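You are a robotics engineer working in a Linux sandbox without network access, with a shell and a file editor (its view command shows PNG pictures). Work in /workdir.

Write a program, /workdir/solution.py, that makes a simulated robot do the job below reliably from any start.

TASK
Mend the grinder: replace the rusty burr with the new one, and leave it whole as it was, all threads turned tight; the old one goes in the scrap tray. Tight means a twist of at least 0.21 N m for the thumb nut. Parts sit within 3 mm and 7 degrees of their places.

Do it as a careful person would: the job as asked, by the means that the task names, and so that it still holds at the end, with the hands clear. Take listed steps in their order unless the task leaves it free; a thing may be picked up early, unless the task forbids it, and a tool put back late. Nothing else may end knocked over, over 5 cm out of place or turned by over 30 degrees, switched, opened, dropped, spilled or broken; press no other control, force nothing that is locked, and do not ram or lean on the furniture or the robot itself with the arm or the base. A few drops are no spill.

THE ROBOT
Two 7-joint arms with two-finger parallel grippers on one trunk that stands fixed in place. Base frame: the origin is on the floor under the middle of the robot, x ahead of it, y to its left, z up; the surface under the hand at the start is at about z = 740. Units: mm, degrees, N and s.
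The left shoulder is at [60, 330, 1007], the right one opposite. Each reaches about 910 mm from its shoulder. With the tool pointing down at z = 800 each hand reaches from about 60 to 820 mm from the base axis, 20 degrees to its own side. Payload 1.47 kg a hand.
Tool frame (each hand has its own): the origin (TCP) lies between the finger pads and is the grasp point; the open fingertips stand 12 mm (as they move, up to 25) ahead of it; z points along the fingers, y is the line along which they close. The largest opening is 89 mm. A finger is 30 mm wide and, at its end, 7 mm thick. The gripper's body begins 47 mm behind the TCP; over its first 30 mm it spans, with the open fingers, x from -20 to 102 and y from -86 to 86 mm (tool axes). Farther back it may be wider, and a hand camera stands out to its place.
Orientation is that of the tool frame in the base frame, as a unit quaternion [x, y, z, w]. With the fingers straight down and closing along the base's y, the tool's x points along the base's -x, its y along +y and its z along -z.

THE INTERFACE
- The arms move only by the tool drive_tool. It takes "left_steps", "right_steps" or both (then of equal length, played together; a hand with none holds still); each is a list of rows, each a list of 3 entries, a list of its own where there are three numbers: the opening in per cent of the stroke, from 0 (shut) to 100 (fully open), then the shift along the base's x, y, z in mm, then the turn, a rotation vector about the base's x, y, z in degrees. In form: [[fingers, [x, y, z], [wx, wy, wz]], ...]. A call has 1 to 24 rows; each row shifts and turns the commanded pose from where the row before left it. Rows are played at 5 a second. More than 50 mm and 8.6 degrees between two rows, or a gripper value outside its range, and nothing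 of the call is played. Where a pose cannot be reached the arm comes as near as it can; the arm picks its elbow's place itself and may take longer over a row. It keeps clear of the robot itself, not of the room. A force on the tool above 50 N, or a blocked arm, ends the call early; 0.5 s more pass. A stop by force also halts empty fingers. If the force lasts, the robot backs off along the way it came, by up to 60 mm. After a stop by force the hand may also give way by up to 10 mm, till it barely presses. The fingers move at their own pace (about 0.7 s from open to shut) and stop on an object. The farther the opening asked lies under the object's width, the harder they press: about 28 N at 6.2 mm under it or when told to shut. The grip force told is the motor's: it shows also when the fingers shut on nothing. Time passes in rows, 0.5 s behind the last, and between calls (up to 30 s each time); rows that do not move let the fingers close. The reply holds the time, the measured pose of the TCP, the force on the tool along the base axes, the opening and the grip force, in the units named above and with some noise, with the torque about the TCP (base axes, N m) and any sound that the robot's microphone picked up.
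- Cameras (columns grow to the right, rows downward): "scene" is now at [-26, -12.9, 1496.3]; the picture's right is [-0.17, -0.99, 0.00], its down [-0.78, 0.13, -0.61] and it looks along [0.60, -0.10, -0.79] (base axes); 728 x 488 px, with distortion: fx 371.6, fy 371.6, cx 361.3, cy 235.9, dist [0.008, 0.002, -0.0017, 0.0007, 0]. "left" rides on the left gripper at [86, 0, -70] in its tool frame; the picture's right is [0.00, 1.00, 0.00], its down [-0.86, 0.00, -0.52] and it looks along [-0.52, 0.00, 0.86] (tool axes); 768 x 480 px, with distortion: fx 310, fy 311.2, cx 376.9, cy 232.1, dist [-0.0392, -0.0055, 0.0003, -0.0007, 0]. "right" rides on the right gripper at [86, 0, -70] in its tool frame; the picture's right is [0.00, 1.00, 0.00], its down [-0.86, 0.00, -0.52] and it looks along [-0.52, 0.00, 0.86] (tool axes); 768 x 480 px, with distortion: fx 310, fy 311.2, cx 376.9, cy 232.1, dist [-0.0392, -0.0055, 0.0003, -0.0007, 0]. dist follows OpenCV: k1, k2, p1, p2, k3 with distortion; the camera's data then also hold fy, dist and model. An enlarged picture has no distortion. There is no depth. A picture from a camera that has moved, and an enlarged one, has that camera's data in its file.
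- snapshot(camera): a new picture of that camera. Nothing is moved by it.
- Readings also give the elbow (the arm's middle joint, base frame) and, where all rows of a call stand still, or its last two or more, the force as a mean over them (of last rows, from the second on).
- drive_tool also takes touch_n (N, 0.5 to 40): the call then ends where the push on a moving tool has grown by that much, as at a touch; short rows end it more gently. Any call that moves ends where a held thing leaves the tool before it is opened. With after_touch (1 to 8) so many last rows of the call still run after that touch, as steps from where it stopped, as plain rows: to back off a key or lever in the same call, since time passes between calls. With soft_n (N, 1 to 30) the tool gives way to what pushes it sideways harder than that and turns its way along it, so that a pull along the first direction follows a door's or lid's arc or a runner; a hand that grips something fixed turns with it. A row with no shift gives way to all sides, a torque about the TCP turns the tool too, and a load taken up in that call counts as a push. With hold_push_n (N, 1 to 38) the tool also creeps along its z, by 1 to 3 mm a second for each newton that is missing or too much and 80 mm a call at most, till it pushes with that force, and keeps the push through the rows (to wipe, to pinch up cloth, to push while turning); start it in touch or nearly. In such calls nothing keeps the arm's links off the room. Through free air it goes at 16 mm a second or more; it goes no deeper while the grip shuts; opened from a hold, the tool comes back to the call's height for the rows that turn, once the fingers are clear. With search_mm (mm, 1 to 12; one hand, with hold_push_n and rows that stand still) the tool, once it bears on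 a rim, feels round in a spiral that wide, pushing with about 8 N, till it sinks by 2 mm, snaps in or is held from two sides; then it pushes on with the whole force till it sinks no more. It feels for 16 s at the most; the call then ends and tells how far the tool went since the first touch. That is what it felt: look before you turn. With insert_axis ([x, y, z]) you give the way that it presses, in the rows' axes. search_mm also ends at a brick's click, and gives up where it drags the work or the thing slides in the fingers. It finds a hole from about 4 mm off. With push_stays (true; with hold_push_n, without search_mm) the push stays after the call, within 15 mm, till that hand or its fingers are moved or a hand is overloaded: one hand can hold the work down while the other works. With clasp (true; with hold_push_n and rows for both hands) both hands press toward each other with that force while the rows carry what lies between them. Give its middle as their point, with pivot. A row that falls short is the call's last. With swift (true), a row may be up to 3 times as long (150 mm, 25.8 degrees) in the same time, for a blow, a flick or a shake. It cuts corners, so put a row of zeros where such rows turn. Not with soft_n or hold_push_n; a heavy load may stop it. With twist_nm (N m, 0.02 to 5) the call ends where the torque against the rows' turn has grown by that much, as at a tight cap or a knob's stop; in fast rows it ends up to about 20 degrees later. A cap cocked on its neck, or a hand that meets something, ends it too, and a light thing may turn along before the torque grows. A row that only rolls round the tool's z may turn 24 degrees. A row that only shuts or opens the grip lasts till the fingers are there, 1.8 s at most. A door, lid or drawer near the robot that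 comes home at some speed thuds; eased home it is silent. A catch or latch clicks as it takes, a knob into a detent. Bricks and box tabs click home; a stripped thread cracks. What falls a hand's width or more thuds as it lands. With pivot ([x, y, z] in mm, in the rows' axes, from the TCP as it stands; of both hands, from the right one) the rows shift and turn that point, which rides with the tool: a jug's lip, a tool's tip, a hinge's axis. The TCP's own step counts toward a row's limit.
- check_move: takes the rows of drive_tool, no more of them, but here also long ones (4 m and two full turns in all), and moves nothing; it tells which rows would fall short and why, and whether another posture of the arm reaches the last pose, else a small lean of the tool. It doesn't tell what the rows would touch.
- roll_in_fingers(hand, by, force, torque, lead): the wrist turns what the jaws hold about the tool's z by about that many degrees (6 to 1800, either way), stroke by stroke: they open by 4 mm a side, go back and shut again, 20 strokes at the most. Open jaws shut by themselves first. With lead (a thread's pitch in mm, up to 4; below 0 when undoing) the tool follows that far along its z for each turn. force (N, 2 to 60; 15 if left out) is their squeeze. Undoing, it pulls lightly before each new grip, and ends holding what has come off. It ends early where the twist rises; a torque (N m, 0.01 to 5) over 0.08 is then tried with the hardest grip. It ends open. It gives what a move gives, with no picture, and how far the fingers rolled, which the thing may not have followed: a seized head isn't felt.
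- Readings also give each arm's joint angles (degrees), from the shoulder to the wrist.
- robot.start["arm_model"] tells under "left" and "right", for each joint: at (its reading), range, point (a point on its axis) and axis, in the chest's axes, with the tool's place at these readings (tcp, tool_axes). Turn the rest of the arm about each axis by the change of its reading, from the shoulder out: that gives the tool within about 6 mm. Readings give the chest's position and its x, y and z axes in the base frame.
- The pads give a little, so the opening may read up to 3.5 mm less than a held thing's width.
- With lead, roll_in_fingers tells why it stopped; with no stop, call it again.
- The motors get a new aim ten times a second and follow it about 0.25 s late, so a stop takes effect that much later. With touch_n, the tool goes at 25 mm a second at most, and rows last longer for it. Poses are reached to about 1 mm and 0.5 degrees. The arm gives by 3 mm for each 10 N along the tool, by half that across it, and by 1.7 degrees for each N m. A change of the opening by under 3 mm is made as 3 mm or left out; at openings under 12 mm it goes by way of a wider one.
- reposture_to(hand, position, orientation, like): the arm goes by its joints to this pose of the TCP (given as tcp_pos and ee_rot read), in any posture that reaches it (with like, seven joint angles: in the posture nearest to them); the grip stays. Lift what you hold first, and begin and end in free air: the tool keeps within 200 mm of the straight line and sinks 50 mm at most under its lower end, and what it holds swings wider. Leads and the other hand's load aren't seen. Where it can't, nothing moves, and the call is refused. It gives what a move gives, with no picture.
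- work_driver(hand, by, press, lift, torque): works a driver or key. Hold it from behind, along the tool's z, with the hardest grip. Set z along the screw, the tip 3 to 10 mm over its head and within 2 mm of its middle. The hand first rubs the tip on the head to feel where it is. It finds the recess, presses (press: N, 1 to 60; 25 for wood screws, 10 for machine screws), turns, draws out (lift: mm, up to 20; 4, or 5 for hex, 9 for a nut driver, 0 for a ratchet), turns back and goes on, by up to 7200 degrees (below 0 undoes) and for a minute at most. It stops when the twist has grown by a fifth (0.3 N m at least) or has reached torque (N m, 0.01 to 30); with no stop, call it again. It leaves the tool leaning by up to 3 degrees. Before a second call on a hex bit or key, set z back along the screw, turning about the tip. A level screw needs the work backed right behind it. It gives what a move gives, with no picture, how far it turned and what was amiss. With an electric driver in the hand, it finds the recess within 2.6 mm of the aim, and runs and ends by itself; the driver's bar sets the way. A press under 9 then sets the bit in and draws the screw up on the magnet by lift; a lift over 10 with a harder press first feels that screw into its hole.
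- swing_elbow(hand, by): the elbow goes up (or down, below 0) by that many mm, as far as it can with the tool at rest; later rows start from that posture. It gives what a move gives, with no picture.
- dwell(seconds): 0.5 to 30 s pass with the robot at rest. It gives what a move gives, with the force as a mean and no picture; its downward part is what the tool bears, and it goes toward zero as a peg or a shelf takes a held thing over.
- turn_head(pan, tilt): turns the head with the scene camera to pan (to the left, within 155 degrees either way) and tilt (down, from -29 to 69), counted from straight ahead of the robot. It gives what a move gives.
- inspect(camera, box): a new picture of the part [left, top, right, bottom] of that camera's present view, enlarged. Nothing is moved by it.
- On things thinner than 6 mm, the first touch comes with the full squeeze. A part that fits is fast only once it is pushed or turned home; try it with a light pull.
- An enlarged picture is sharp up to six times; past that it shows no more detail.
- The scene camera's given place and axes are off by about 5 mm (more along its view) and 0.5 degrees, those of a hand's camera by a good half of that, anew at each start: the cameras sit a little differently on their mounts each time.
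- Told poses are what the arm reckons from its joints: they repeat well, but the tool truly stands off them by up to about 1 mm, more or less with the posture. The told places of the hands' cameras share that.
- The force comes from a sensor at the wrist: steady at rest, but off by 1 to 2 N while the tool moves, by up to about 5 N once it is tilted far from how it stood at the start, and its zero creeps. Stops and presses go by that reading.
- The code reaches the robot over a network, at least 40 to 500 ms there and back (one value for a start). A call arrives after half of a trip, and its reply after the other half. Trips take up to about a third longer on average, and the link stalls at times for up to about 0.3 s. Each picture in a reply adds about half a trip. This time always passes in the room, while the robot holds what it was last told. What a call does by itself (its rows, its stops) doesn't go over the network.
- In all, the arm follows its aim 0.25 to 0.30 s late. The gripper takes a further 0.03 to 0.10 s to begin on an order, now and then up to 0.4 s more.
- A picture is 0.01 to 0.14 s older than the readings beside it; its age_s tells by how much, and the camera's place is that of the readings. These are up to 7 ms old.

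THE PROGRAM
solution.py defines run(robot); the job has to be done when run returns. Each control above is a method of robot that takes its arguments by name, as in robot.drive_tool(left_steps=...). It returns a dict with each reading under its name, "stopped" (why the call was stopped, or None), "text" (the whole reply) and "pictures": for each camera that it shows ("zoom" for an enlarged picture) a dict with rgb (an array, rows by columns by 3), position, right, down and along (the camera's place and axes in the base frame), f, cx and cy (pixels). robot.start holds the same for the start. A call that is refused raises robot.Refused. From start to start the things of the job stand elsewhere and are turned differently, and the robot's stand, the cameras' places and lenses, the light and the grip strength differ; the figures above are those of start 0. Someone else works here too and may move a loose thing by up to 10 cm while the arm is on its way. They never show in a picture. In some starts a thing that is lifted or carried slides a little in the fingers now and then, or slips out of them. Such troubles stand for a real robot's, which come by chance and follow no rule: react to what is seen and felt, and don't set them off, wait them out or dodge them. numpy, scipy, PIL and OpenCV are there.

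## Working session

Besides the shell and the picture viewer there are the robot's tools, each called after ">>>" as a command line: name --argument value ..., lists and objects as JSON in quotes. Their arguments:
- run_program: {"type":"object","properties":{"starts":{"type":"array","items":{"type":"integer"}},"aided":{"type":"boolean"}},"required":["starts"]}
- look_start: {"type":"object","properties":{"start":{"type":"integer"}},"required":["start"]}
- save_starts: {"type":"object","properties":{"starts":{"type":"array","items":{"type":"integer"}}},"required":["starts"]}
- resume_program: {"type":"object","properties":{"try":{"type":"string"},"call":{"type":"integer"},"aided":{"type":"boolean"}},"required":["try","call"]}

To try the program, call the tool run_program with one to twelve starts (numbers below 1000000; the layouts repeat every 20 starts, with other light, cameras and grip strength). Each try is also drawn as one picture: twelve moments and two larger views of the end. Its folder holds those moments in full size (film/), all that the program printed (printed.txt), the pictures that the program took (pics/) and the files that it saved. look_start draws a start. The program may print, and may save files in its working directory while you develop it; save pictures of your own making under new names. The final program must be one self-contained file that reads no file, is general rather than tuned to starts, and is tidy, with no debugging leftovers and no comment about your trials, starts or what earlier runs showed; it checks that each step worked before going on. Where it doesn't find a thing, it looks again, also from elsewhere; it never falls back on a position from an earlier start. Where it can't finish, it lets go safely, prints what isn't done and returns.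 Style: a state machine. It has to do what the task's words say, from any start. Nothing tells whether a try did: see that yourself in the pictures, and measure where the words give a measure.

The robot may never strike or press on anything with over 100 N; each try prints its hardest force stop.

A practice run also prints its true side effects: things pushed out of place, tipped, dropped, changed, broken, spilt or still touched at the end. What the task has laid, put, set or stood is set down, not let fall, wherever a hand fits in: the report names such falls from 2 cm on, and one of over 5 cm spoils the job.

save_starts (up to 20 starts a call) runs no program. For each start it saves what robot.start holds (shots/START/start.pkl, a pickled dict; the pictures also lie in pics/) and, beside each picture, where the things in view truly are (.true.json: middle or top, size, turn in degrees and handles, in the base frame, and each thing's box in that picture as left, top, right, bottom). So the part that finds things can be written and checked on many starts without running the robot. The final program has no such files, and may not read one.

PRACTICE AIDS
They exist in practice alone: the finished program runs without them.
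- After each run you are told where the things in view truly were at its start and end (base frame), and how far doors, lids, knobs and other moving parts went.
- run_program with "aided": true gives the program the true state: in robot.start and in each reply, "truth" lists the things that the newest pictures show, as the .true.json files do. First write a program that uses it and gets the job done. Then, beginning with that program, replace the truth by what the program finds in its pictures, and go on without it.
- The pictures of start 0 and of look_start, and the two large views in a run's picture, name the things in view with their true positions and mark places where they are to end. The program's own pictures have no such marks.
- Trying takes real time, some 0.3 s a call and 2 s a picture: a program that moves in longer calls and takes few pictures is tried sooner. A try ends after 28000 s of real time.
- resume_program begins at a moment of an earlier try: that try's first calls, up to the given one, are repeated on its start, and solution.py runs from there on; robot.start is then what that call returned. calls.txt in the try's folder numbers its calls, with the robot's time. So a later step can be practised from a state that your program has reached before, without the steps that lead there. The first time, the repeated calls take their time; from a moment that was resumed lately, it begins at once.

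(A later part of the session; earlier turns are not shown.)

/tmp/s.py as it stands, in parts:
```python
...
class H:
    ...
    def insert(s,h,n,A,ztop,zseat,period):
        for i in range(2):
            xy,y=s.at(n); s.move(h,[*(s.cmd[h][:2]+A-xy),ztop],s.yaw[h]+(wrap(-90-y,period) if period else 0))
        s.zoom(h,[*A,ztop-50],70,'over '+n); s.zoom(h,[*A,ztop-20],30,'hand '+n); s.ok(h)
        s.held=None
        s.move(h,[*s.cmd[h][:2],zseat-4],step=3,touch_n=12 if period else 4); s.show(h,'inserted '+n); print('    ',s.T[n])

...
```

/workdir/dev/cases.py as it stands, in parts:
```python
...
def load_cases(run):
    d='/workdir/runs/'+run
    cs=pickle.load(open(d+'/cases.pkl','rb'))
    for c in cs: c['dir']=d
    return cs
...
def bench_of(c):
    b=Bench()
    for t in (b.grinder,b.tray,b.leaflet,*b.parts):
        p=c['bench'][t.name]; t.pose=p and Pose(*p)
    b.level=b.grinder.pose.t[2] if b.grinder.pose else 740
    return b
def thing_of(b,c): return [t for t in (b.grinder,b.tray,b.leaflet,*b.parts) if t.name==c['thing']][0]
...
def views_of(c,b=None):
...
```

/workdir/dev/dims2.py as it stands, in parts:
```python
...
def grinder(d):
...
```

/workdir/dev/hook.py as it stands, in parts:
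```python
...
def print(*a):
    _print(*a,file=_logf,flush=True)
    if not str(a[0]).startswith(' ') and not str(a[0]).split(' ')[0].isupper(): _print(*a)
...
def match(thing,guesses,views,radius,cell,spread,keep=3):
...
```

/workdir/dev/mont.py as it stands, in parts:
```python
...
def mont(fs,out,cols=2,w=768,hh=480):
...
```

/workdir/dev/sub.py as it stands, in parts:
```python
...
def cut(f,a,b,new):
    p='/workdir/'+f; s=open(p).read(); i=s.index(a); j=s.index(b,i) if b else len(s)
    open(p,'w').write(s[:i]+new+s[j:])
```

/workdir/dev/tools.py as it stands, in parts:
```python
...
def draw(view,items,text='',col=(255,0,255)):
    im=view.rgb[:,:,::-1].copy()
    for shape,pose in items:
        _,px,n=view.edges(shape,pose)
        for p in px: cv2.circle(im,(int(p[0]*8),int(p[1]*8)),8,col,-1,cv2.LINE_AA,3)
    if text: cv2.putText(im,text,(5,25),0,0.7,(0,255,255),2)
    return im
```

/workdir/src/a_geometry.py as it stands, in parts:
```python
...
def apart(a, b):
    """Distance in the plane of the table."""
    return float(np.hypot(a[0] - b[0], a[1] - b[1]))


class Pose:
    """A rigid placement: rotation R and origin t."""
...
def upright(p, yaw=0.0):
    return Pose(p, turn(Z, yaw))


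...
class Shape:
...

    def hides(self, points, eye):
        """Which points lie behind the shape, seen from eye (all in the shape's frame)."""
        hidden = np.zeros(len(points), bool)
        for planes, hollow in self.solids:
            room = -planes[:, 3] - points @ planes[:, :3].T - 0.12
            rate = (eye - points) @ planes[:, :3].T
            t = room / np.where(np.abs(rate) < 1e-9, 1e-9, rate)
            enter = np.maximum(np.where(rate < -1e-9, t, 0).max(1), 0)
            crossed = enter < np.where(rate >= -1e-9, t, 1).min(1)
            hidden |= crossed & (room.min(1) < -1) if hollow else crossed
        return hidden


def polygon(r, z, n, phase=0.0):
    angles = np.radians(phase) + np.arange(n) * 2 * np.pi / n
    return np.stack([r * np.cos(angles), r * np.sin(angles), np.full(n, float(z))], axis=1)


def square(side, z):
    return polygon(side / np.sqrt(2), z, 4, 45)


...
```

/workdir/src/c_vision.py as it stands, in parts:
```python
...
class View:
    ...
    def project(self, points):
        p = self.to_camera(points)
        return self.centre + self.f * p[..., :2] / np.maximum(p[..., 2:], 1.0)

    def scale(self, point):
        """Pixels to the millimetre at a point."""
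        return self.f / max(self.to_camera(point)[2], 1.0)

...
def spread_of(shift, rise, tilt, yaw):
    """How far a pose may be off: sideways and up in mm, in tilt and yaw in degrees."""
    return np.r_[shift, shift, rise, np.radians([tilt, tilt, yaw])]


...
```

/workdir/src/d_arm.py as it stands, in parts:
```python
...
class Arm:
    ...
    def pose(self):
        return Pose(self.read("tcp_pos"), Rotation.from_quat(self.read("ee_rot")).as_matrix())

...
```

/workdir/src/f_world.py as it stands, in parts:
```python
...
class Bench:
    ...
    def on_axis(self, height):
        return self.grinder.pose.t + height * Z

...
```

```bash
cd /workdir && sed -n 331,600p src/g_job.py; cat dev/hook.py dev/drops.py dev/cases.py dev/short.py dev/sub.py dev/tools.py dev/mont.py
```

```text
        elif errand == "tray":
            choices.insert(0, (bench.tray_places(part), grasps))
        for goals, ways in choices:
            plan = first_feasible(plans(source, goals, arms, ways, bench.level), part, source, terrain, self.reaches)
            if plan:
                return plan
        raise Failed(f"there is no way to move the {part.name}")

    def reaches(self, arm, poses):
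        """Whether an arm could go through the poses, once the other one is out of its way."""
        self.use(arm)
        return arm.reaches(poses)

    def clasp(self, width):
        """Grips the part and notes how it lies in the hand."""
        if not self.arm.grip(width):
            return False
        self.hold = self.arm.pose.inverse() @ self.part.pose
        return True

    def let_go(self):
        arm = self.arm
        self.part.pose = arm.pose @ self.hold
        arm.open(arm.gap + SLACK)
        arm.rise(50)

    def regrip_nut(self, way):
        """Lets go of the nut, winds the wrist back for a stroke that way (+1 undoes) and grips again."""
        arm, nut, bench = self.arm, self.part, self.bench
        width = self.plan.grasp.width
        arm.open(width + SLACK)
        nut.pose = self.source()
        spin = 135 * arm.side - way * STROKE / 2
        spin += wrap(nut.pose.yaw + 15 - spin, 30)
        tool = Pose(nut.pose.t + (3.5 + fingertip(width)) * Z, attitude(spin))
        rolled = Pose(tool.t, attitude(arm.spin(arm.aim.R)))
        if not arm.aim.near(rolled, 0.5, 0.5):
            arm.glide(rolled, 3, 3)
        arm.glide(tool, degrees=22)
        self.idle_twist = arm.read("torque")[2]
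        return self.clasp(width)

    def turn_nut(self, by, pace, **guards):
        """One stroke that follows the thread; tells whether a guard ended it early."""
        arm, nut = self.arm, self.part
        spin = arm.spin(arm.aim.R)
        stopped = arm.glide(Pose(arm.aim.t + PITCH * by / 360 * Z, attitude(spin + by)), degrees=pace, **guards)
        turned = arm.spin(arm.aim.R) - spin
        height = max(nut.pose.t[2] + PITCH * turned / 360, self.bench.on_axis(nut.seat)[2])
        nut.pose = upright(at_height(nut.pose.t, height), nut.pose.yaw + turned)
        return stopped

    def feel_height(self):
        """Touches the top of the nut with shut fingers, which tells the height of the table."""
        arm, bench = self.arm, self.bench
        top = Pose(bench.on_axis(STUD_TOP + fingertip(0)), arm.aim.R)
        arm.open(0)
        arm.glide(top.shifted(22 * Z), 15)
        if not arm.glide(top.shifted(-12 * Z), 1.5, touch_n=3):
            raise Failed("the top of the grinder was not felt")
        rise = arm.pose.t[2] - top.t[2]
        arm.rise(30)
        for thing in (bench.grinder, *bench.parts):
            thing.pose = thing.pose and thing.pose.shifted(rise * Z)
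        bench.level = bench.grinder.pose.t[2]
        arm.camera.mount.correction = arm.camera.mount.correction.shifted(-rise * arm.camera.full.told.R[:, 2])

    # ------------------------------------------------------------------ looking

    def look(self, points, margin, without=None):
        """A picture by the working hand's camera; its own fingers are among the screens."""
        arm = self.arm
        fingers = (hand_shape(max(round(arm.gap) - 1, 0)), arm.pose)
        return arm.camera.look(points, margin, self.bench.standing(without) + [fingers])

    def sweep(self, thing, view):
        """The pose of a big upright thing anywhere on the table, if it is in the view."""
        bench = self.bench
        cell = 1.2 * thing.shape.spacing
        half = 40 if thing is bench.leaflet else thing.period / 2
        yaws = np.arange(-half, half, np.degrees(3.5 * cell / thing.shape.radius))
        places = [np.array([x, y, bench.level]) for x, y in product(*(np.arange(*span, 36 * cell) for span in ROOM.T))]
        guesses = [[thing.laid(turn(Z, yaw), place) for yaw in yaws] for place in places
                   if view.inside(view.project(place)) and cv2.pointPolygonTest(bench.outline, place[:2], False) > 0]
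        pose, score = match(thing, guesses, [view], 24 * cell, cell, spread_of(20, 2, 0.3, 8), keep=5)
        return upright(at_height(pose.t, bench.level), pose.yaw) if score > SURE else None

    def circle_grinder(self):
        """Views of the grinder from three sides, with the hand's camera brought into line by them."""
        bench, arm = self.bench, self.arm
        for first in (15, 40, 65):
            views = []
            for spin, height in ((0, 250), (180, 250), (90, 225)):
                self.travel(Pose(bench.on_axis(height), attitude((first + spin) * arm.side)))
                views.append(self.look(bench.grinder.pose(polygon(85, 140, 12)), 15))
                views[-1].screens = views[-1].screens[-1:]
            pose, score = calibrate_mount(views, bench.grinder.pose)
            if score > 0.55:
                self.move_grinder(at_height(pose.t, bench.level))
                return views
        raise Failed("the grinder isn't where it was seen")

    def read_stack(self, views):
        """Finds how the crank and the nut are turned; the shaft and the burr go with the crank."""
        bench = self.bench
        for part in (bench.crank, bench.nut):
            guesses = [[upright(bench.on_axis(part.seat), yaw) for yaw in range(0, part.period, 3)]]
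            pose, score = match(part, guesses, views, 1.5, 1.2, spread_of(1, 1, 0.3, 3))
            if score < 0.25:
                raise Failed(f"the {part.name} was not seen on the grinder")
            part.pose = upright(bench.on_axis(part.seat), pose.yaw)
        bench.crank_yaw = bench.crank.pose.yaw
        bench.rusty.pose = upright(bench.on_axis(bench.rusty.seat), bench.crank_yaw)

    def refine_camera(self, views, rise):
        """Fits the camera's mount and the whole grinder to the views together."""
        bench, whole = self.bench, Shape(1.5)
        origin = Pose(bench.grinder.pose.t)
        whole.add(HOPPER, Pose())
        for part in (bench.rusty, bench.crank, bench.nut):
            whole.add(part.shape, origin.inverse() @ part.pose)
        pose, _ = fit(whole, origin, views, spread_of(3, rise, 0.01, 1), (2, 1.5, 1, 0.8, 0.6, 0.5, 0.4, 0.4),
                      self.arm.camera.mount)
        self.move_grinder(pose.t)

    def move_grinder(self, to):
        """Corrects the grinder's place, and with it the places of the parts on its shaft."""
        bench = self.bench
        shift = to - bench.grinder.pose.t
        for thing in [part for part in bench.parts if part.pose and bench.on_shaft(part)] + [bench.grinder]:
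            thing.pose = thing.pose.shifted(shift)

    def sight_hopper(self, view):
        """Trims the grinder's place to what this arm's camera sees from here."""
        grinder = self.bench.grinder.pose
        self.move_grinder(grinder.t + hopper_offset(view, grinder))

    def sight_tray(self, view):
        """Takes the tray's place from a view; tells whether it shows there."""
        bench = self.bench
        pose = Chart(view, bench.level + 16).patch(bench.tray.paint, TRAY_INSIDE + 3)
        bench.tray.pose = pose and at_level(pose, bench.level)
        return bool(pose)

    def confirm(self):
        """Looks at the part where it should be; updates its pose, or forgets it if it isn't there."""
        part, bench = self.part, self.bench
        points = part.pose(part.shape.sparse)
        if bench.on_shaft(part):
            view = self.look(np.vstack([points, bench.grinder.pose(HOPPER.points)]), 6, without=part)
            self.sight_hopper(view)
            guesses = [[self.source().shifted(dz * Z) for dz in (0, -2, 2, -4, 4, -7, 7)]]
            pose, score = match(part, guesses, [view], 0.5, 0.8, spread_of(0.3, 3, 2, 4))
        else:
            view = self.look(points, 14, without=part)
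            pose, score = match(part, [part.turned((0, -4, 4, -8, 8))], [view], 8, 0.8, spread_of(3, 0.5, 2, 6))
        part.pose = pose if score > SURE else None
        return score > SURE

    def measure_hold(self, with_hopper=False):
        """Looks at how the part lies in the fingers; tells whether that could be seen."""
        arm, part, bench = self.arm, self.part, self.bench
        part.pose = arm.pose @ self.hold
        points = part.pose(part.shape.sparse)
        view = self.look(np.vstack([points, bench.grinder.pose(HOPPER.points)]) if with_hopper else points, 8, part)
        grip, pivot = arm.pose(15 * Z), np.radians(arm.pose.R[:, 1])
        guesses = [pose.nudged(np.r_[0, 0, 0, pitch * pivot], grip)
                   for pose in part.turned((0, -4, 4, -8, 8)) for pitch in (0, -5, 5, -12, 12)]
        pose, score = match(part, [guesses], [view], 4, 0.8, spread_of(3, 3, 5, 5), keep=4)
        if score < SURE + 0.1:
            guesses = [[part.pose.shifted(slide * arm.pose.axis).nudged(np.r_[0, 0, 0, pitch * pivot], grip)
                        for pitch in range(0, 360, 10)] for slide in (0, 7, 14, 21)]
            wide = self.look([grip], 10 + 2 * part.shape.radius, part)
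            slid = match(part, guesses, [wide], 15, 1.3, spread_of(4, 6, 8, 8), keep=8)
            pose, score = slid if slid[1] > score + 0.05 else (pose, score)
        if score > 0.9 * SURE:
            part.pose, self.hold = pose, arm.pose.inverse() @ pose
        if with_hopper:
            view.screens.append((part.shape, part.pose))
            self.sight_hopper(view)
        return score > 0.9 * SURE

    def tray_moved(self):
        """Looks at the tray from over it; tells whether it stands elsewhere than was thought."""
        tray = self.bench.tray
        before = tray.pose
        self.part.pose = self.arm.pose @ self.hold
        if not self.sight_tray(self.look(before(tray.shape.sparse), 100, without=tray)):
            self.errand = "table"
        return not tray.pose or apart(tray.pose.t, before.t) > 10

    def outlooks(self):
        """Wide views of the table, one after the other from ever farther away."""
        bench = self.bench
        if self.arm.pose.distance(self.arm.rest)[0] > 50:
            yield self.look(at_height(self.arm.pose.t, bench.level) + polygon(200, 0, 8), 0)
            self.travel(self.arm.rest)
        yield self.head.look(polygon(400, bench.level, 12) + at_height(WORKPLACE, 0), 0, bench.standing())
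        for arm in self.arms:
            for out, spin in ((90, 250), (90, 180), (260, 20), (420, 20)):
                place = bench.on_axis(330) + [-out / 4, out * arm.side, 0]
                if self.reaches(arm, [Pose(place, attitude(spin * arm.side))]):
                    self.travel(Pose(place, attitude(spin * arm.side)))
                    yield self.look(at_height(place, bench.level) + polygon(260, 0, 8), 0)

    def viewpoints(self, target, height, apart_by=80):
        """Arms and tool poses over a point, those first from which the camera sees most round it."""
        bench, options = self.bench, []
        around = target + polygon(25, 0, 8)
        terrain = bench.terrain(24)
        for arm, spin in product(self.arms, range(15, 270, 20)):
            tool = Pose(target + height * Z, attitude(spin * arm.side))
            lift = max(12 - terrain.room(tool(hand_cloud(60))), 0)
            tool = tool.shifted(lift * Z)
            eye = tool(arm.camera.from_carrier.inverse().t)
            hidden = np.any([shape.hides(pose.inverse()(around), pose.inverse()(eye))
                             for shape, pose in bench.standing()], axis=0).mean()
            cost = strain(arm, tool.t[None], tool.R[None])[0] + 8 * hidden + lift / 60
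            options.append((cost + 0.5 * (arm is not self.arm), arm, tool))
        taken = []
        for cost, arm, tool in sorted(options, key=lambda option: option[0]):
            fresh = all(angle_between(tool.R[:, 0], other.R[:, 0]) > apart_by for other in taken)
            if np.isfinite(cost) and fresh and self.reaches(arm, [tool]):
                taken.append(tool)
                self.travel(tool)
                yield

    def examine(self, place):
        """Looks closely at a place for the part; from more sides while it is unclear how it lies."""
        part, sightings, weights = self.part, [], 0
        for _ in islice(self.viewpoints(place + 15 * Z, 75 + part.shape.radius), 3):
            view = self.look([place + 15 * Z], part.shape.radius + 45)
            found = [match(part, [part.lyings(rest, place)], [view], 15 + 0.7 * part.shape.radius, 1.3,
                           spread_of(4, 0.7, 2, 8)) for rest in part.rests]
            found = [(pose, score if pose and self.bench.may_lie(part, pose) else 0.0) for pose, score in found]
            sightings.append(found)
            weights = weights + np.array([evidence(part, pose, score, view) for pose, score in found])
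            second, first = np.argsort(weights)[-2:]
            pose, score = max((found[first] for found in sightings), key=lambda entry: entry[1])
            if (score > SURE + 0.1 and weights[first] > 1.5 * weights[second]) or max(s for _, s in found) < 0.5 * SURE:
                break
        part.pose = pose if sightings and score > SURE else None
        return bool(part.pose)

    def search_hopper(self):
        """Looks from three sides for the part on the shaft or lying anyhow in the hopper."""
        part, bench = self.part, self.bench
        centre = bench.on_axis(HOPPER_TOP + 15)
        views = [self.look([centre], 60 + part.shape.radius) for _ in islice(self.viewpoints(centre + 45 * Z, 95), 3)]
        if not views:
            return False
        for view in views:
            view.told = view.told @ Pose(hopper_offset(view, bench.grinder.pose))
        threaded = [[upright(bench.on_axis(height), bench.crank_yaw + yaw) for height in np.arange(part.seat, STUD_TOP, 3)
                     for yaw in np.arange(0, part.period, np.degrees(3.5 / part.shape.radius))]]
        pose, score = match(part, threaded, views, 1, 1.3, spread_of(1, 3, 3, 5))
        if score < SURE:
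            terrain, loose = bench.terrain(2), []
            for R in part.tumbles():
                poses = [part.laid(R, centre + offset) for offset in polygon(34, 0, 6)]
                loose.append([pose.shifted(-terrain.room(pose(part.shape.sparse)) * Z) for pose in poses])
            pose, score = match(part, list(zip(*loose)), views, 20, 2, spread_of(6, 10, 15, 15), keep=5)
        part.pose = pose if score > SURE else None
        return score > SURE


def run(robot):
    Job(robot).run()


# ======================================================================= DEV HOOK (not part of the final program)
import time as _time, pickle as _pickle, sys as _sys, traceback as _tb
_logf=open('log.txt','w'); _print=print
def print(*a):
    _print(*a,file=_logf,flush=True)
    if not str(a[0]).startswith(' ') and not str(a[0]).split(' ')[0].isupper(): _print(*a)
class _Dev: state=None; n=0; job=None; truth={}; k=0; cases=[]; t0=_time.process_time()
_NAMES={'new burr':'burr','crank':'grinder crank'}
def _fmt(p): return 'None' if p is None else '[%.1f %.1f %.1f yaw %.1f tilt %.1f]'%(*p.t,p.yaw,p.tilt)
def _truth(thing):
    t=_Dev.truth.get(_NAMES.get(thing.name,thing.name))
    return '' if not t else ' TRUE %s yaw %s tilt %s'%(t['centre'],t['yaw'],t['tilt'])
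class _Robot:
    def __init__(s,r): s._r=r; s.start=r.start; s.Refused=r.Refused
    def __getattr__(s,name):
        f=getattr(s._r,name)
        def g(**k):
            if name=='drive_tool' and _SABOTAGE: k=_SABOTAGE(k)
            r=f(**k); _Dev.n+=1
            for t in r.get('truth',[]):
                if 'centre' in t: _Dev.truth[t['name']]=t
            ex=[l for l in r['text'].split('\n') if l.startswith('heard')]
            if ex: print('   #%d SOUND'%_Dev.n,ex)
            if name=='check_move' and 'short' in r['text']: print('   #%d'%_Dev.n,r['text'][:170])
            if 'search_mm' in k: print('   #%d SEARCH'%_Dev.n,r['stopped'],'|',[l for l in r['text'].split('\n') if not l.startswith(('left_','right_','chest','head','truth'))][:4])
            if name=='drive_tool' and (r['stopped'] or _VERBOSE or 'search_mm' in k or _Dev.state=='tighten'):
                h='left' if 'left_steps' in k else 'right'
                print('   #%d %s'%(_Dev.n,(r['stopped'] or '')[:45]),len(k[h+'_steps']),r[h+'_tcp_pos'],'F',r[h+'_ft_force'],'T',r[h+'_torque'],'gap',r[h+'_finger_gap'],'J7',r[h+'_joint angles'][6])
            return r
        return g
_ON_STATE=lambda n:None; _SABOTAGE=None; _VERBOSE=False
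def _save(name,views,items,text):
    ims=[]
    for v in views[:3]:
        im=np.ascontiguousarray(v.rgb[:,:,::-1])
        for sh,p in items:
            if p is not None:
                for q in v.edges(sh,p)[1][::2]: cv2.circle(im,(int(q[0]*8),int(q[1]*8)),8,(255,0,255),-1,cv2.LINE_AA,3)
        cv2.putText(im,text,(5,22),0,0.65,(0,255,255),2); ims.append(cv2.resize(im,(768,480)))
    cv2.imwrite('m%03d_%s.jpg'%(_Dev.k,name),np.hstack(ims),[1,80]); _Dev.k+=1
_match=match
def match(thing,guesses,views,radius,cell,spread,keep=3):
    t=_time.process_time(); who=_sys._getframe(1).f_code.co_name
    pose,score=_match(thing,guesses,views,radius,cell,spread,keep)
    extra=''
    if pose is not None: extra=' mid %s colour %.2f'%(pose(thing.shape.middle).round(1),colour_match(thing,pose,views[0]))
    print('   m%03d #%d %s %s %.2f %s%s%s (%.1fs)'%(_Dev.k,_Dev.n,who,thing.name,score,_fmt(pose),extra,_truth(thing),_time.process_time()-t))
    _Dev.cases.append(dict(k=_Dev.k,who=who,thing=thing.name,pose=pose and (pose.t,pose.R),score=score,first=(guesses[0][0].t,guesses[0][0].R) if guesses else None,
        truth=dict(_Dev.truth),bench=_bench(),views=[dict(f=v.f,c=v.centre,told=(v.told.t,v.told.R),corr=(v.mount.correction.t,v.mount.correction.R),n=v._n,hand=v._hand) for v in views]))
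    _save(who,views,[(thing.shape,pose)],'%d %s %s %.2f'%(_Dev.k,who,thing.name,score))
    return pose,score
def _bench():
    b=_Dev.job.bench
    return {t.name:t.pose and (t.pose.t,t.pose.R) for t in (b.grinder,b.tray,b.leaflet,*b.parts)}
_look=Camera.look
def _look2(self,*a):
    v=_look(self,*a); v._n=_Dev.n; arm=_Dev.job.arm; v._hand=None if self.name=='scene' else (arm.gap,arm.pose.t,arm.pose.R); return v
Camera.look=_look2
def _wrap(name):
    f=getattr(Job,name)
    def g(self):
        _Dev.state=name; _ON_STATE(name)
        print('%s #%d t=%.0f cpu=%.0f %s %s %s'%(name.upper(),_Dev.n,self.arm.readings['time'],_time.process_time()-_Dev.t0,self.arm.name,self.part and self.part.name,self.errand))
        return f(self)
    setattr(Job,name,g)
for _n in 'survey calibrate find take unscrew lift carry set_down mount screw tighten check recover back_off give_up finish'.split(): _wrap(_n)
_plan=Job.plan_for
def _plan2(self,errand,arms,grasps,source):
    t=_time.process_time(); p=_plan(self,errand,arms,grasps,source); a=p.arm
    d=lambda P:'%s spin %.0f lean %.0f'%(P.t.round(0),a.spin(P.R),180-P.tilt)
    print('   plan',a.name,'from',d(source@p.grasp.tool) if source else '-','to',d(p.goal@p.grasp.tool),'goal',_fmt(p.goal),'cost %.1f'%p.grasp.cost,'(%.1fs)'%(_time.process_time()-t)); return p
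Job.plan_for=_plan2
_ref=Job.refine_camera
def _ref2(self,views,rise):
    _ref(self,views,rise); c=self.arm.camera.mount.correction; b=self.bench
    print('   camera',self.arm.name,c.t.round(2),rotvec(c.R).round(2),'grinder',b.grinder.pose.t.round(2),'hopper %.2f'%agreement(HOPPER,b.grinder.pose,views))
    _save('calib',views,[(HOPPER,b.grinder.pose)]+[(p.shape,p.pose) for p in b.parts],'calib')
Job.refine_camera=_ref2
_sh=Job.sight_hopper
def _sh2(self,view):
    a=self.bench.grinder.pose.t; _sh(self,view); print('   hopper trim',(self.bench.grinder.pose.t-a).round(2))
Job.sight_hopper=_sh2
def run(robot):
    _Dev.job=Job(_Robot(robot))
    try: _Dev.job.run()
    except Exception: print(_tb.format_exc())
    finally: _pickle.dump(_Dev.cases,open('cases.pkl','wb'))
_rng=np.random.default_rng(int(_time.time()))
_Dev.left=None; _Dev.drops=0
_P={'thumb nut':0.5,'crank':0.5,'rusty burr':0.5,'new burr':0.5}; _MAXDROPS=4
def _where(job):  # distance along the loaded path
    return _rng.uniform(10,330)
def _ON_STATE(n):
    if n=='lift':
        _Dev.left=_where(_Dev.job) if _Dev.drops<_MAXDROPS and _rng.random()<_P[_Dev.job.part.name] else None
def _SABOTAGE(k):
    arm=_Dev.job.arm; key=arm.name+'_steps'
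    if _Dev.left is None or not arm.loaded or _Dev.state not in('lift','carry') or key not in k: return k
    rows=k[key]
    for i,r in enumerate(rows):
        _Dev.left-=np.linalg.norm(r[1])
        if _Dev.left<0 and i<19:
            o=100*(arm.gap+10)/FULL_GAP; z=[0,0,0]
            _Dev.left=None; _Dev.drops+=1
            print('   DROP',_Dev.job.part.name,'at',(arm.aim.t+np.sum([q[1] for q in rows[:i+1]],axis=0)).round())
            _Dev.job.robot._r.drive_tool(**{key:rows[:i]+[[o,r[1],r[2]],[o,z,z],[o,z,z]]})
            return {key:[[0,z,z]]}
    return k
import sys; sys.path.insert(0,'/workdir/dev')
from tools import *
import os
ns=load_src(); globals().update({k:v for k,v in ns.items() if not k.startswith('__')})
def load_cases(run):
    d='/workdir/runs/'+run
    cs=pickle.load(open(d+'/cases.pkl','rb'))
    for c in cs: c['dir']=d
    return cs
def picfile(d,n):
    # n-th call (1-based, all kinds) -> picture file
    lines=[l for l in open(d+'/calls.txt')]
    return lines
def bench_of(c):
    b=Bench()
    for t in (b.grinder,b.tray,b.leaflet,*b.parts):
        p=c['bench'][t.name]; t.pose=p and Pose(*p)
    b.level=b.grinder.pose.t[2] if b.grinder.pose else 740
    return b
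def thing_of(b,c): return [t for t in (b.grinder,b.tray,b.leaflet,*b.parts) if t.name==c['thing']][0]
_idx={}
def views_of(c,b=None):
    b=b or bench_of(c); d=c['dir']
    if d not in _idx:
        _idx[d]=[(f,json.load(open(f[:-4]+'.json'))) for f in sorted(glob.glob(d+'/pics/*_zoom.png'))]
    out=[]
    for v in c['views']:
        eye=Pose(*v['told']).inverse().t
        f=min(_idx[d],key=lambda e:np.linalg.norm(np.array(e[1]['position'])-eye)+abs(e[1]['f']-v['f'])+abs(e[1]['cx']-v['c'][0])+abs(e[1]['cy']-v['c'][1]))[0]
        m=Mount(1,1); m.correction=Pose(*v['corr'])
        sc=b.standing(thing_of(b,c)) if c['thing']!='hopper' else []
        if v['hand']: sc=sc+[(hand_shape(max(round(v['hand'][0])-1,0)),Pose(*v['hand'][1:]))]
        w=View(loadpic(f),m,sc); w.file=f; out.append(w)
    return out
import sys,re,os
d='/workdir/runs/'+sys.argv[1]
f=d+'/log.txt' if os.path.exists(d+'/log.txt') else d+'/printed.txt'
L=open(f).read().split('\n')
a=int(sys.argv[2]) if len(sys.argv)>2 else 0; b=int(sys.argv[3]) if len(sys.argv)>3 else 10**9
n=0
for l in L:
    m=re.search(r'#(\d+)',l)
    if m: n=int(m.group(1))
    if not a<=n<=b: continue
    l=re.sub(r' mid \[[^\]]*\]','',l); l=l.replace(' colour 1.00','').replace('.0,',',').replace('.0]',']').replace('stopped in row','stop').replace(' hand): the force on th',')')
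    l=re.sub(r' \(\d+\.\ds\)$','',l); l=re.sub(r' cpu=\d+','',l)
    print(l.strip()[:170])
def sub(f,*pairs):
    f='/workdir/'+f
    s=open(f).read()
    for a,b in zip(pairs[::2],pairs[1::2]):
        assert s.count(a)==1,(s.count(a),a)
        s=s.replace(a,b)
    open(f,'w').write(s)

def cut(f,a,b,new):
    p='/workdir/'+f; s=open(p).read(); i=s.index(a); j=s.index(b,i) if b else len(s)
    open(p,'w').write(s[:i]+new+s[j:])
import sys,glob,pickle,json,cv2,numpy as np,time
sys.path.insert(0,'/workdir/dev')
from mont import mont
def load_src():
    ns={}
    exec(compile(''.join(open(f).read()+'\n\n' for f in sorted(glob.glob('/workdir/src/*.py'))),'src','exec'),ns)
    return ns
def loadlog(d):
    L=pickle.load(open(d+'/log.pkl','rb'))
    for e in L: e['pic']['rgb']=cv2.imdecode(e['pic']['rgb'],1)
    return L
def loadpic(f):
    p=json.load(open(f[:-4]+'.json')); p={k:(np.array(v) if isinstance(v,list) else v) for k,v in p.items()}
    p['rgb']=cv2.imread(f)[:,:,::-1].copy(); return p
def draw(view,items,text='',col=(255,0,255)):
    im=view.rgb[:,:,::-1].copy()
    for shape,pose in items:
        _,px,n=view.edges(shape,pose)
        for p in px: cv2.circle(im,(int(p[0]*8),int(p[1]*8)),8,col,-1,cv2.LINE_AA,3)
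    if text: cv2.putText(im,text,(5,25),0,0.7,(0,255,255),2)
    return im
import cv2,numpy as np,sys
def mont(fs,out,cols=2,w=768,hh=480):
    ims=[]
    for f in fs:
        im=cv2.imread(f) if isinstance(f,str) else f
        s=min(w/im.shape[1],hh/im.shape[0]); im=cv2.resize(im,None,fx=s,fy=s,interpolation=cv2.INTER_AREA) if s!=1 else im
        c=np.zeros((hh,w,3),np.uint8); c[:im.shape[0],:im.shape[1]]=im[:hh,:w]
        if isinstance(f,str): cv2.putText(c,f.split('/')[-1][:-4] if len(f.split('/'))<3 else f.split('/')[-3]+' '+f.split('/')[-1][:-4],(4,14),0,0.45,(0,255,255),1)
        ims.append(c)
    while len(ims)%cols: ims.append(np.zeros((hh,w,3),np.uint8))
    cv2.imwrite(out,np.vstack([np.hstack(ims[i:i+cols]) for i in range(0,len(ims),cols)]))
if __name__=='__main__':
    fs=sys.argv[1:]
    if len(fs)<=6: mont(fs,'/tmp/a.png')
    elif len(fs)<=12: mont(fs,'/tmp/a.png',3,512,320)
    else: mont(fs,'/tmp/a.png',4,384,240)
```

```bash
cd /workdir && ls runs | tail -12 && python dev/short.py 018_start1 | grep -n "rusty" | head -30; ls runs/018_start1 | head -60
```

```text
014_start3
015_start0
016_start0
017_start1
017_start2
017_start3
017_start4
017_start5
017_start6
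018_start1
018_start5
018_start6
67:TAKE #118 t=219 left rusty burr tray
71:m034 #125 confirm rusty burr 0.51 [570.0 38.5 820.5 yaw -89.6 tilt 0.2] TRUE [570, 40, 848] yaw -90.0 tilt 0
74:m036 #128 confirm rusty burr 0.51 [570.1 38.3 820.2 yaw -89.1 tilt 0.3] TRUE [570, 40, 848] yaw -90.0 tilt 0
75:LIFT #130 t=238 right rusty burr tray
77:The rusty burr slipped out of the fingers.
78:RECOVER #131 t=240 right rusty burr tray
82:m040 #145 search_hopper rusty burr 0.41 [570.5 37.7 820.8 yaw -89.4 tilt 0.4] TRUE [570, 40, 848] yaw -90.0 tilt 0
83:m041 #145 search_hopper rusty burr 0.17 [570.0 39.1 854.7 yaw -3.7 tilt 28.4] TRUE [570, 40, 848] yaw -90.0 tilt 0
84:FIND #145 t=263 right rusty burr None
85:m042 #149 examine rusty burr 0.18 [545.6 -138.7 740.7 yaw 45.2 tilt 0.7] TRUE [570, 40, 848] yaw -90.0 tilt 0
86:m043 #149 examine rusty burr 0.19 [496.8 -119.7 752.0 yaw -65.7 tilt 61.6] TRUE [570, 40, 848] yaw -90.0 tilt 0
87:m044 #149 examine rusty burr 0.36 [512.2 -160.4 772.7 yaw -62.1 tilt 111.9] TRUE [570, 40, 848] yaw -90.0 tilt 0
88:m045 #149 examine rusty burr 0.22 [501.6 -157.4 796.7 yaw -152.3 tilt 179.8] TRUE [570, 40, 848] yaw -90.0 tilt 0
89:m046 #152 examine rusty burr 0.19 [548.1 -144.4 740.7 yaw 34.3 tilt 0.3] TRUE [570, 40, 848] yaw -90.0 tilt 0
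90:m047 #152 examine rusty burr 0.22 [488.7 -175.6 752.1 yaw 21.5 tilt 62] TRUE [570, 40, 848] yaw -90.0 tilt 0
91:m048 #152 examine rusty burr 0.21 [499.6 -149.7 772.5 yaw 119.2 tilt 111.4] TRUE [570, 40, 848] yaw -90.0 tilt 0
92:m049 #152 examine rusty burr 0.13 [534.7 -167.4 796.7 yaw -160.4 tilt 179.9] TRUE [570, 40, 848] yaw -90.0 tilt 0
93:m050 #155 examine rusty burr 0.19 [559.2 -178.1 740.7 yaw 77.9 tilt 0.1] TRUE [570, 40, 848] yaw -90.0 tilt 0
94:m051 #155 examine rusty burr 0.27 [535.2 -131.3 752.1 yaw -56.8 tilt 61.9] TRUE [570, 40, 848] yaw -90.0 tilt 0
95:m052 #155 examine rusty burr 0.25 [558.3 -146.3 772.9 yaw 28.7 tilt 112.3] TRUE [570, 40, 848] yaw -90.0 tilt 0
96:m053 #155 examine rusty burr 0.20 [548.1 -171.3 796.7 yaw -142.0 tilt 179.8] TRUE [570, 40, 848] yaw -90.0 tilt 0
97:m054 #159 examine rusty burr 0.18 [496.1 -173.3 740.7 yaw 0.8 tilt 0.5] TRUE [570, 40, 848] yaw -90.0 tilt 0
98:m055 #159 examine rusty burr 0.17 [478.6 -133.7 752.0 yaw -51.9 tilt 61.8] TRUE [570, 40, 848] yaw -90.0 tilt 0
99:m056 #159 examine rusty burr 0.14 [554.6 -146.1 772.7 yaw 23.0 tilt 111.9] TRUE [570, 40, 848] yaw -90.0 tilt 0
100:m057 #159 examine rusty burr 0.20 [508.6 -177.1 796.7 yaw -104.1 tilt 179.8] TRUE [570, 40, 848] yaw -90.0 tilt 0
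101:m058 #162 examine rusty burr 0.18 [551.5 -140.5 740.7 yaw 6.3 tilt 0.6] TRUE [570, 40, 848] yaw -90.0 tilt 0
102:m059 #162 examine rusty burr 0.19 [596.0 -225.4 752.2 yaw 117.6 tilt 62] TRUE [570, 40, 848] yaw -90.0 tilt 0
103:m060 #162 examine rusty burr 0.14 [530.1 -221.6 772.9 yaw -139.4 tilt 112.2] TRUE [570, 40, 848] yaw -90.0 tilt 0
104:m061 #162 examine rusty burr 0.16 [543.9 -200.4 796.7 yaw -167.9 tilt 179.8] TRUE [570, 40, 848] yaw -90.0 tilt 0
105:m062 #167 examine rusty burr 0.14 [520.3 -188.9 740.7 yaw 69.1 tilt 0.3] TRUE [570, 40, 848] yaw -90.0 tilt 0
calls.txt
cases.pkl
film
film.png
log.txt
m000_sweep.jpg
m001_sweep.jpg
m002_calibrate_mount.jpg
m003_calibrate_mount.jpg
m004_calibrate_mount.jpg
m005_read_stack.jpg
m006_read_stack.jpg
m007_calib.jpg
m008_calib.jpg
m009_calibrate_mount.jpg
m010_calibrate_mount.jpg
m011_calibrate_mount.jpg
m012_calib.jpg
m013_examine.jpg
m014_examine.jpg
m015_examine.jpg
m016_examine.jpg
m017_examine.jpg
m018_examine.jpg
m019_examine.jpg
m020_examine.jpg
m021_hopper_offset.jpg
m022_confirm.jpg
m023_hopper_offset.jpg
m024_confirm.jpg
m025_measure_hold.jpg
m026_confirm.jpg
m027_hopper_offset.jpg
m028_confirm.jpg
m029_hopper_offset.jpg
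m030_confirm.jpg
m031_measure_hold.jpg
m032_confirm.jpg
m033_hopper_offset.jpg
m034_confirm.jpg
m035_hopper_offset.jpg
m036_confirm.jpg
m037_hopper_offset.jpg
m038_hopper_offset.jpg
m039_hopper_offset.jpg
m040_search_hopper.jpg
m041_search_hopper.jpg
m042_examine.jpg
m043_examine.jpg
m044_examine.jpg
m045_examine.jpg
m046_examine.jpg
m047_examine.jpg
m048_examine.jpg
m049_examine.jpg
m050_examine.jpg
m051_examine.jpg
m052_examine.jpg
m053_examine.jpg
m054_examine.jpg
```

```bash
cd /workdir/runs/018_start1 && python - <<'E'
import cv2,numpy as np
a=cv2.imread('m040_search_hopper.jpg'); b=cv2.imread('m034_confirm.jpg')
ims=[a[:,i*768:(i+1)*768] for i in range(a.shape[1]//768)]+[b]
cv2.imwrite('/tmp/a.png',np.vstack([np.hstack(ims[:2]),np.hstack(ims[2:4])]))
E
```

```text
(no output)
```

View /tmp/a.png

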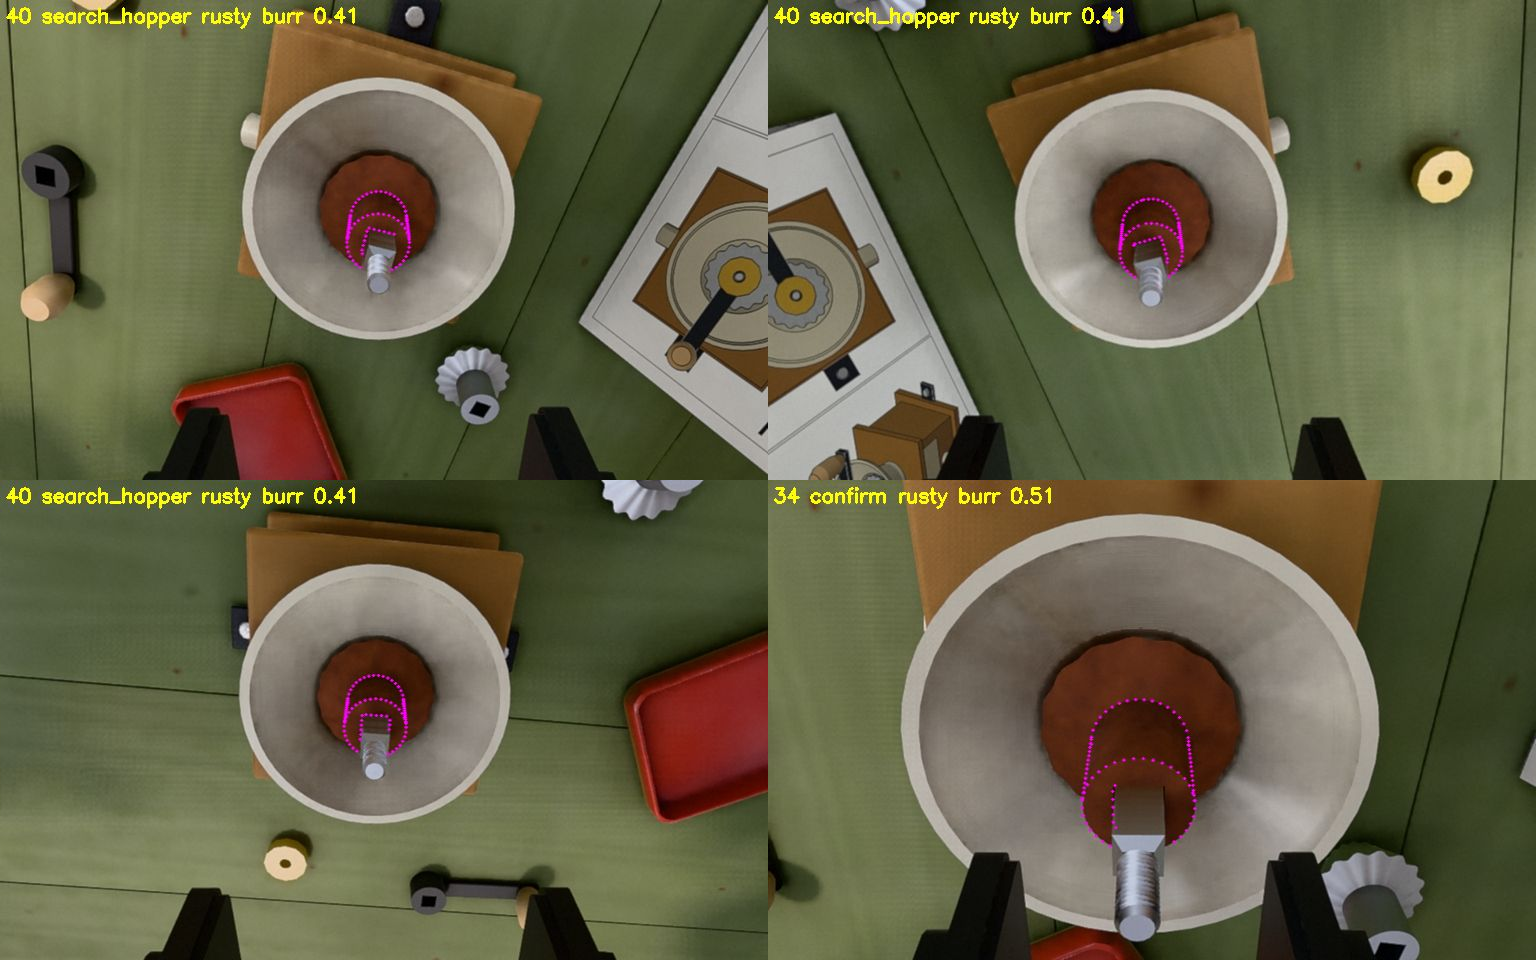

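```bash
cd /workdir && python - <<'E'
import sys; sys.path.insert(0,'dev')
from sub import *
cut('src/a_geometry.py','    def hides(self, points, eye):','def polygon(','''    def hides(self, points, eye):
        """Which points lie behind the shape, seen from eye (all in the shape's frame).

        Hollow solids are open at the top, so they don't hide what lies in them.
        """
        covered, walled, within = np.zeros((3, len(points)), bool)
        for planes, hollow in self.solids:
            room = -planes[:, 3] - points @ planes[:, :3].T - 0.12
            rate = (eye - points) @ planes[:, :3].T
            t = room / np.where(np.abs(rate) < 1e-9, 1e-9, rate)
            enter = np.maximum(np.where(rate < -1e-9, t, 0).max(1), 0)
            crossed = enter < np.where(rate >= -1e-9, t, 1).min(1)
            if hollow:
                walled |= crossed
                within |= room.min(1) > -1
            else:
                covered |= crossed
        return covered | (walled & ~within)


''')
E
cat > /tmp/t1.py <<'E'
import sys; sys.path.insert(0,'/workdir/dev')
from cases import *
for run in ('018_start1','018_start5','018_start6','017_start2','017_start3','017_start4'):
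    cs=load_cases(run)
    for c in cs:
        if c['who'] in('confirm','search_hopper') and 'burr' in c['thing'] and c['pose'] is not None:
            b=bench_of(c); th=thing_of(b,c); p=Pose(*c['pose'])
            if apart(p.t,b.grinder.pose.t)>5: continue
            vs=views_of(c,b)
            g=[[upright(b.on_axis(80+dz),p.yaw) for dz in (0,-2,2,-4,4,-7,7)]]
            q,s=match(th,g,vs,0.5,0.8,spread_of(.3,3,2,4))
            print(run,c['k'],c['who'],c['thing'],'%.2f -> %.2f'%(c['score'],s),q.t.round(1),round(q.yaw,1),round(q.tilt,1))
E
python /tmp/t1.py
```

```text
018_start1 34 confirm rusty burr 0.51 -> 0.51 [569.9  39.1 822.8] -89.5 0.7
018_start1 36 confirm rusty burr 0.51 -> 0.62 [570.3  39.1 821.3] -87.8 0.1
018_start1 40 search_hopper rusty burr 0.41 -> 0.36 [570.3  39.6 822.2] -89.5 0.9
018_start1 41 search_hopper rusty burr 0.17 -> 0.33 [570.5  39.5 822.3] -2.9 0.7
018_start1 142 search_hopper rusty burr 0.37 -> 0.34 [570.3  39.3 822.7] -89.4 0.6
018_start1 244 search_hopper rusty burr 0.35 -> 0.33 [569.3  39.6 821.9] -89.5 0.8
018_start1 367 search_hopper rusty burr 0.38 -> 0.40 [570.   39.5 823.9] -89.6 0.6
018_start1 427 search_hopper rusty burr 0.33 -> 0.32 [570.2  38.3 826.8] -89.7 0.2
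018_start5 30 confirm rusty burr 0.48 -> 0.51 [571.9  39.8 822.6] -90.1 0.8
018_start5 32 confirm rusty burr 0.53 -> 0.59 [571.8  40.  821.8] -90.3 0.7
018_start5 41 confirm new burr 0.62 -> 0.85 [568.4  39.4 820.8] -0.2 0.1
018_start6 30 confirm rusty burr 0.54 -> 0.51 [569.4  39.5 823.1] -89.6 0.7
018_start6 32 confirm rusty burr 0.50 -> 0.55 [569.5  39.  822. ] -88.5 0.7
018_start6 41 confirm new burr 0.63 -> 0.88 [569.2  37.9 820.4] -0.3 0.0
017_start2 26 confirm rusty burr 0.70 -> 0.57 [570.9  38.3 822.6] -90.2 0.7
017_start2 27 confirm rusty burr 0.75 -> 0.58 [570.8  38.  821.9] -90.0 0.7
017_start2 93 confirm new burr 0.79 -> 0.85 [570.6  40.4 820.6] -5.4 0.1
017_start3 24 confirm rusty burr 0.63 -> 0.50 [570.8  40.4 822.4] -89.7 0.5
017_start3 25 confirm rusty burr 0.72 -> 0.60 [571.   41.  820.3] -88.2 1.3
017_start3 33 confirm new burr 0.83 -> 0.86 [569.1  39.  819.9] 90.0 0.1
017_start4 32 confirm rusty burr 0.60 -> 0.52 [571.1  41.2 821.5] -90.3 0.7
017_start4 33 confirm rusty burr 0.74 -> 0.55 [571.5  40.2 821.7] -90.0 0.8
017_start4 34 search_hopper rusty burr 0.40 -> 0.29 [571.1  40.7 820.7] -84.5 0.5
```

```bash
cd /workdir && cat > /tmp/t2.py <<'E'
import sys; sys.path.insert(0,'/workdir/dev')
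from cases import *
ims=[]
for run,k in (('018_start1',34),('018_start1',36),('018_start5',32),('018_start5',41)):
    c=[c for c in load_cases(run) if c['k']==k][0]
    b=bench_of(c); th=thing_of(b,c); p=Pose(*c['pose']); v=views_of(c,b)[0]
    p=upright(b.on_axis(80),p.yaw)
    im=draw(v,[(th.shape,p)])
    u=v.project(p([0,0,25])); s=v.scale(p.t)*45
    im=cv2.getRectSubPix(im,(int(3.2*s),int(2*s)),tuple(u)); ims.append(cv2.resize(im,(768,480),interpolation=cv2.INTER_CUBIC))
mont(ims,'/tmp/a.png')
E
python /tmp/t2.py
```

```text
(no output)
```

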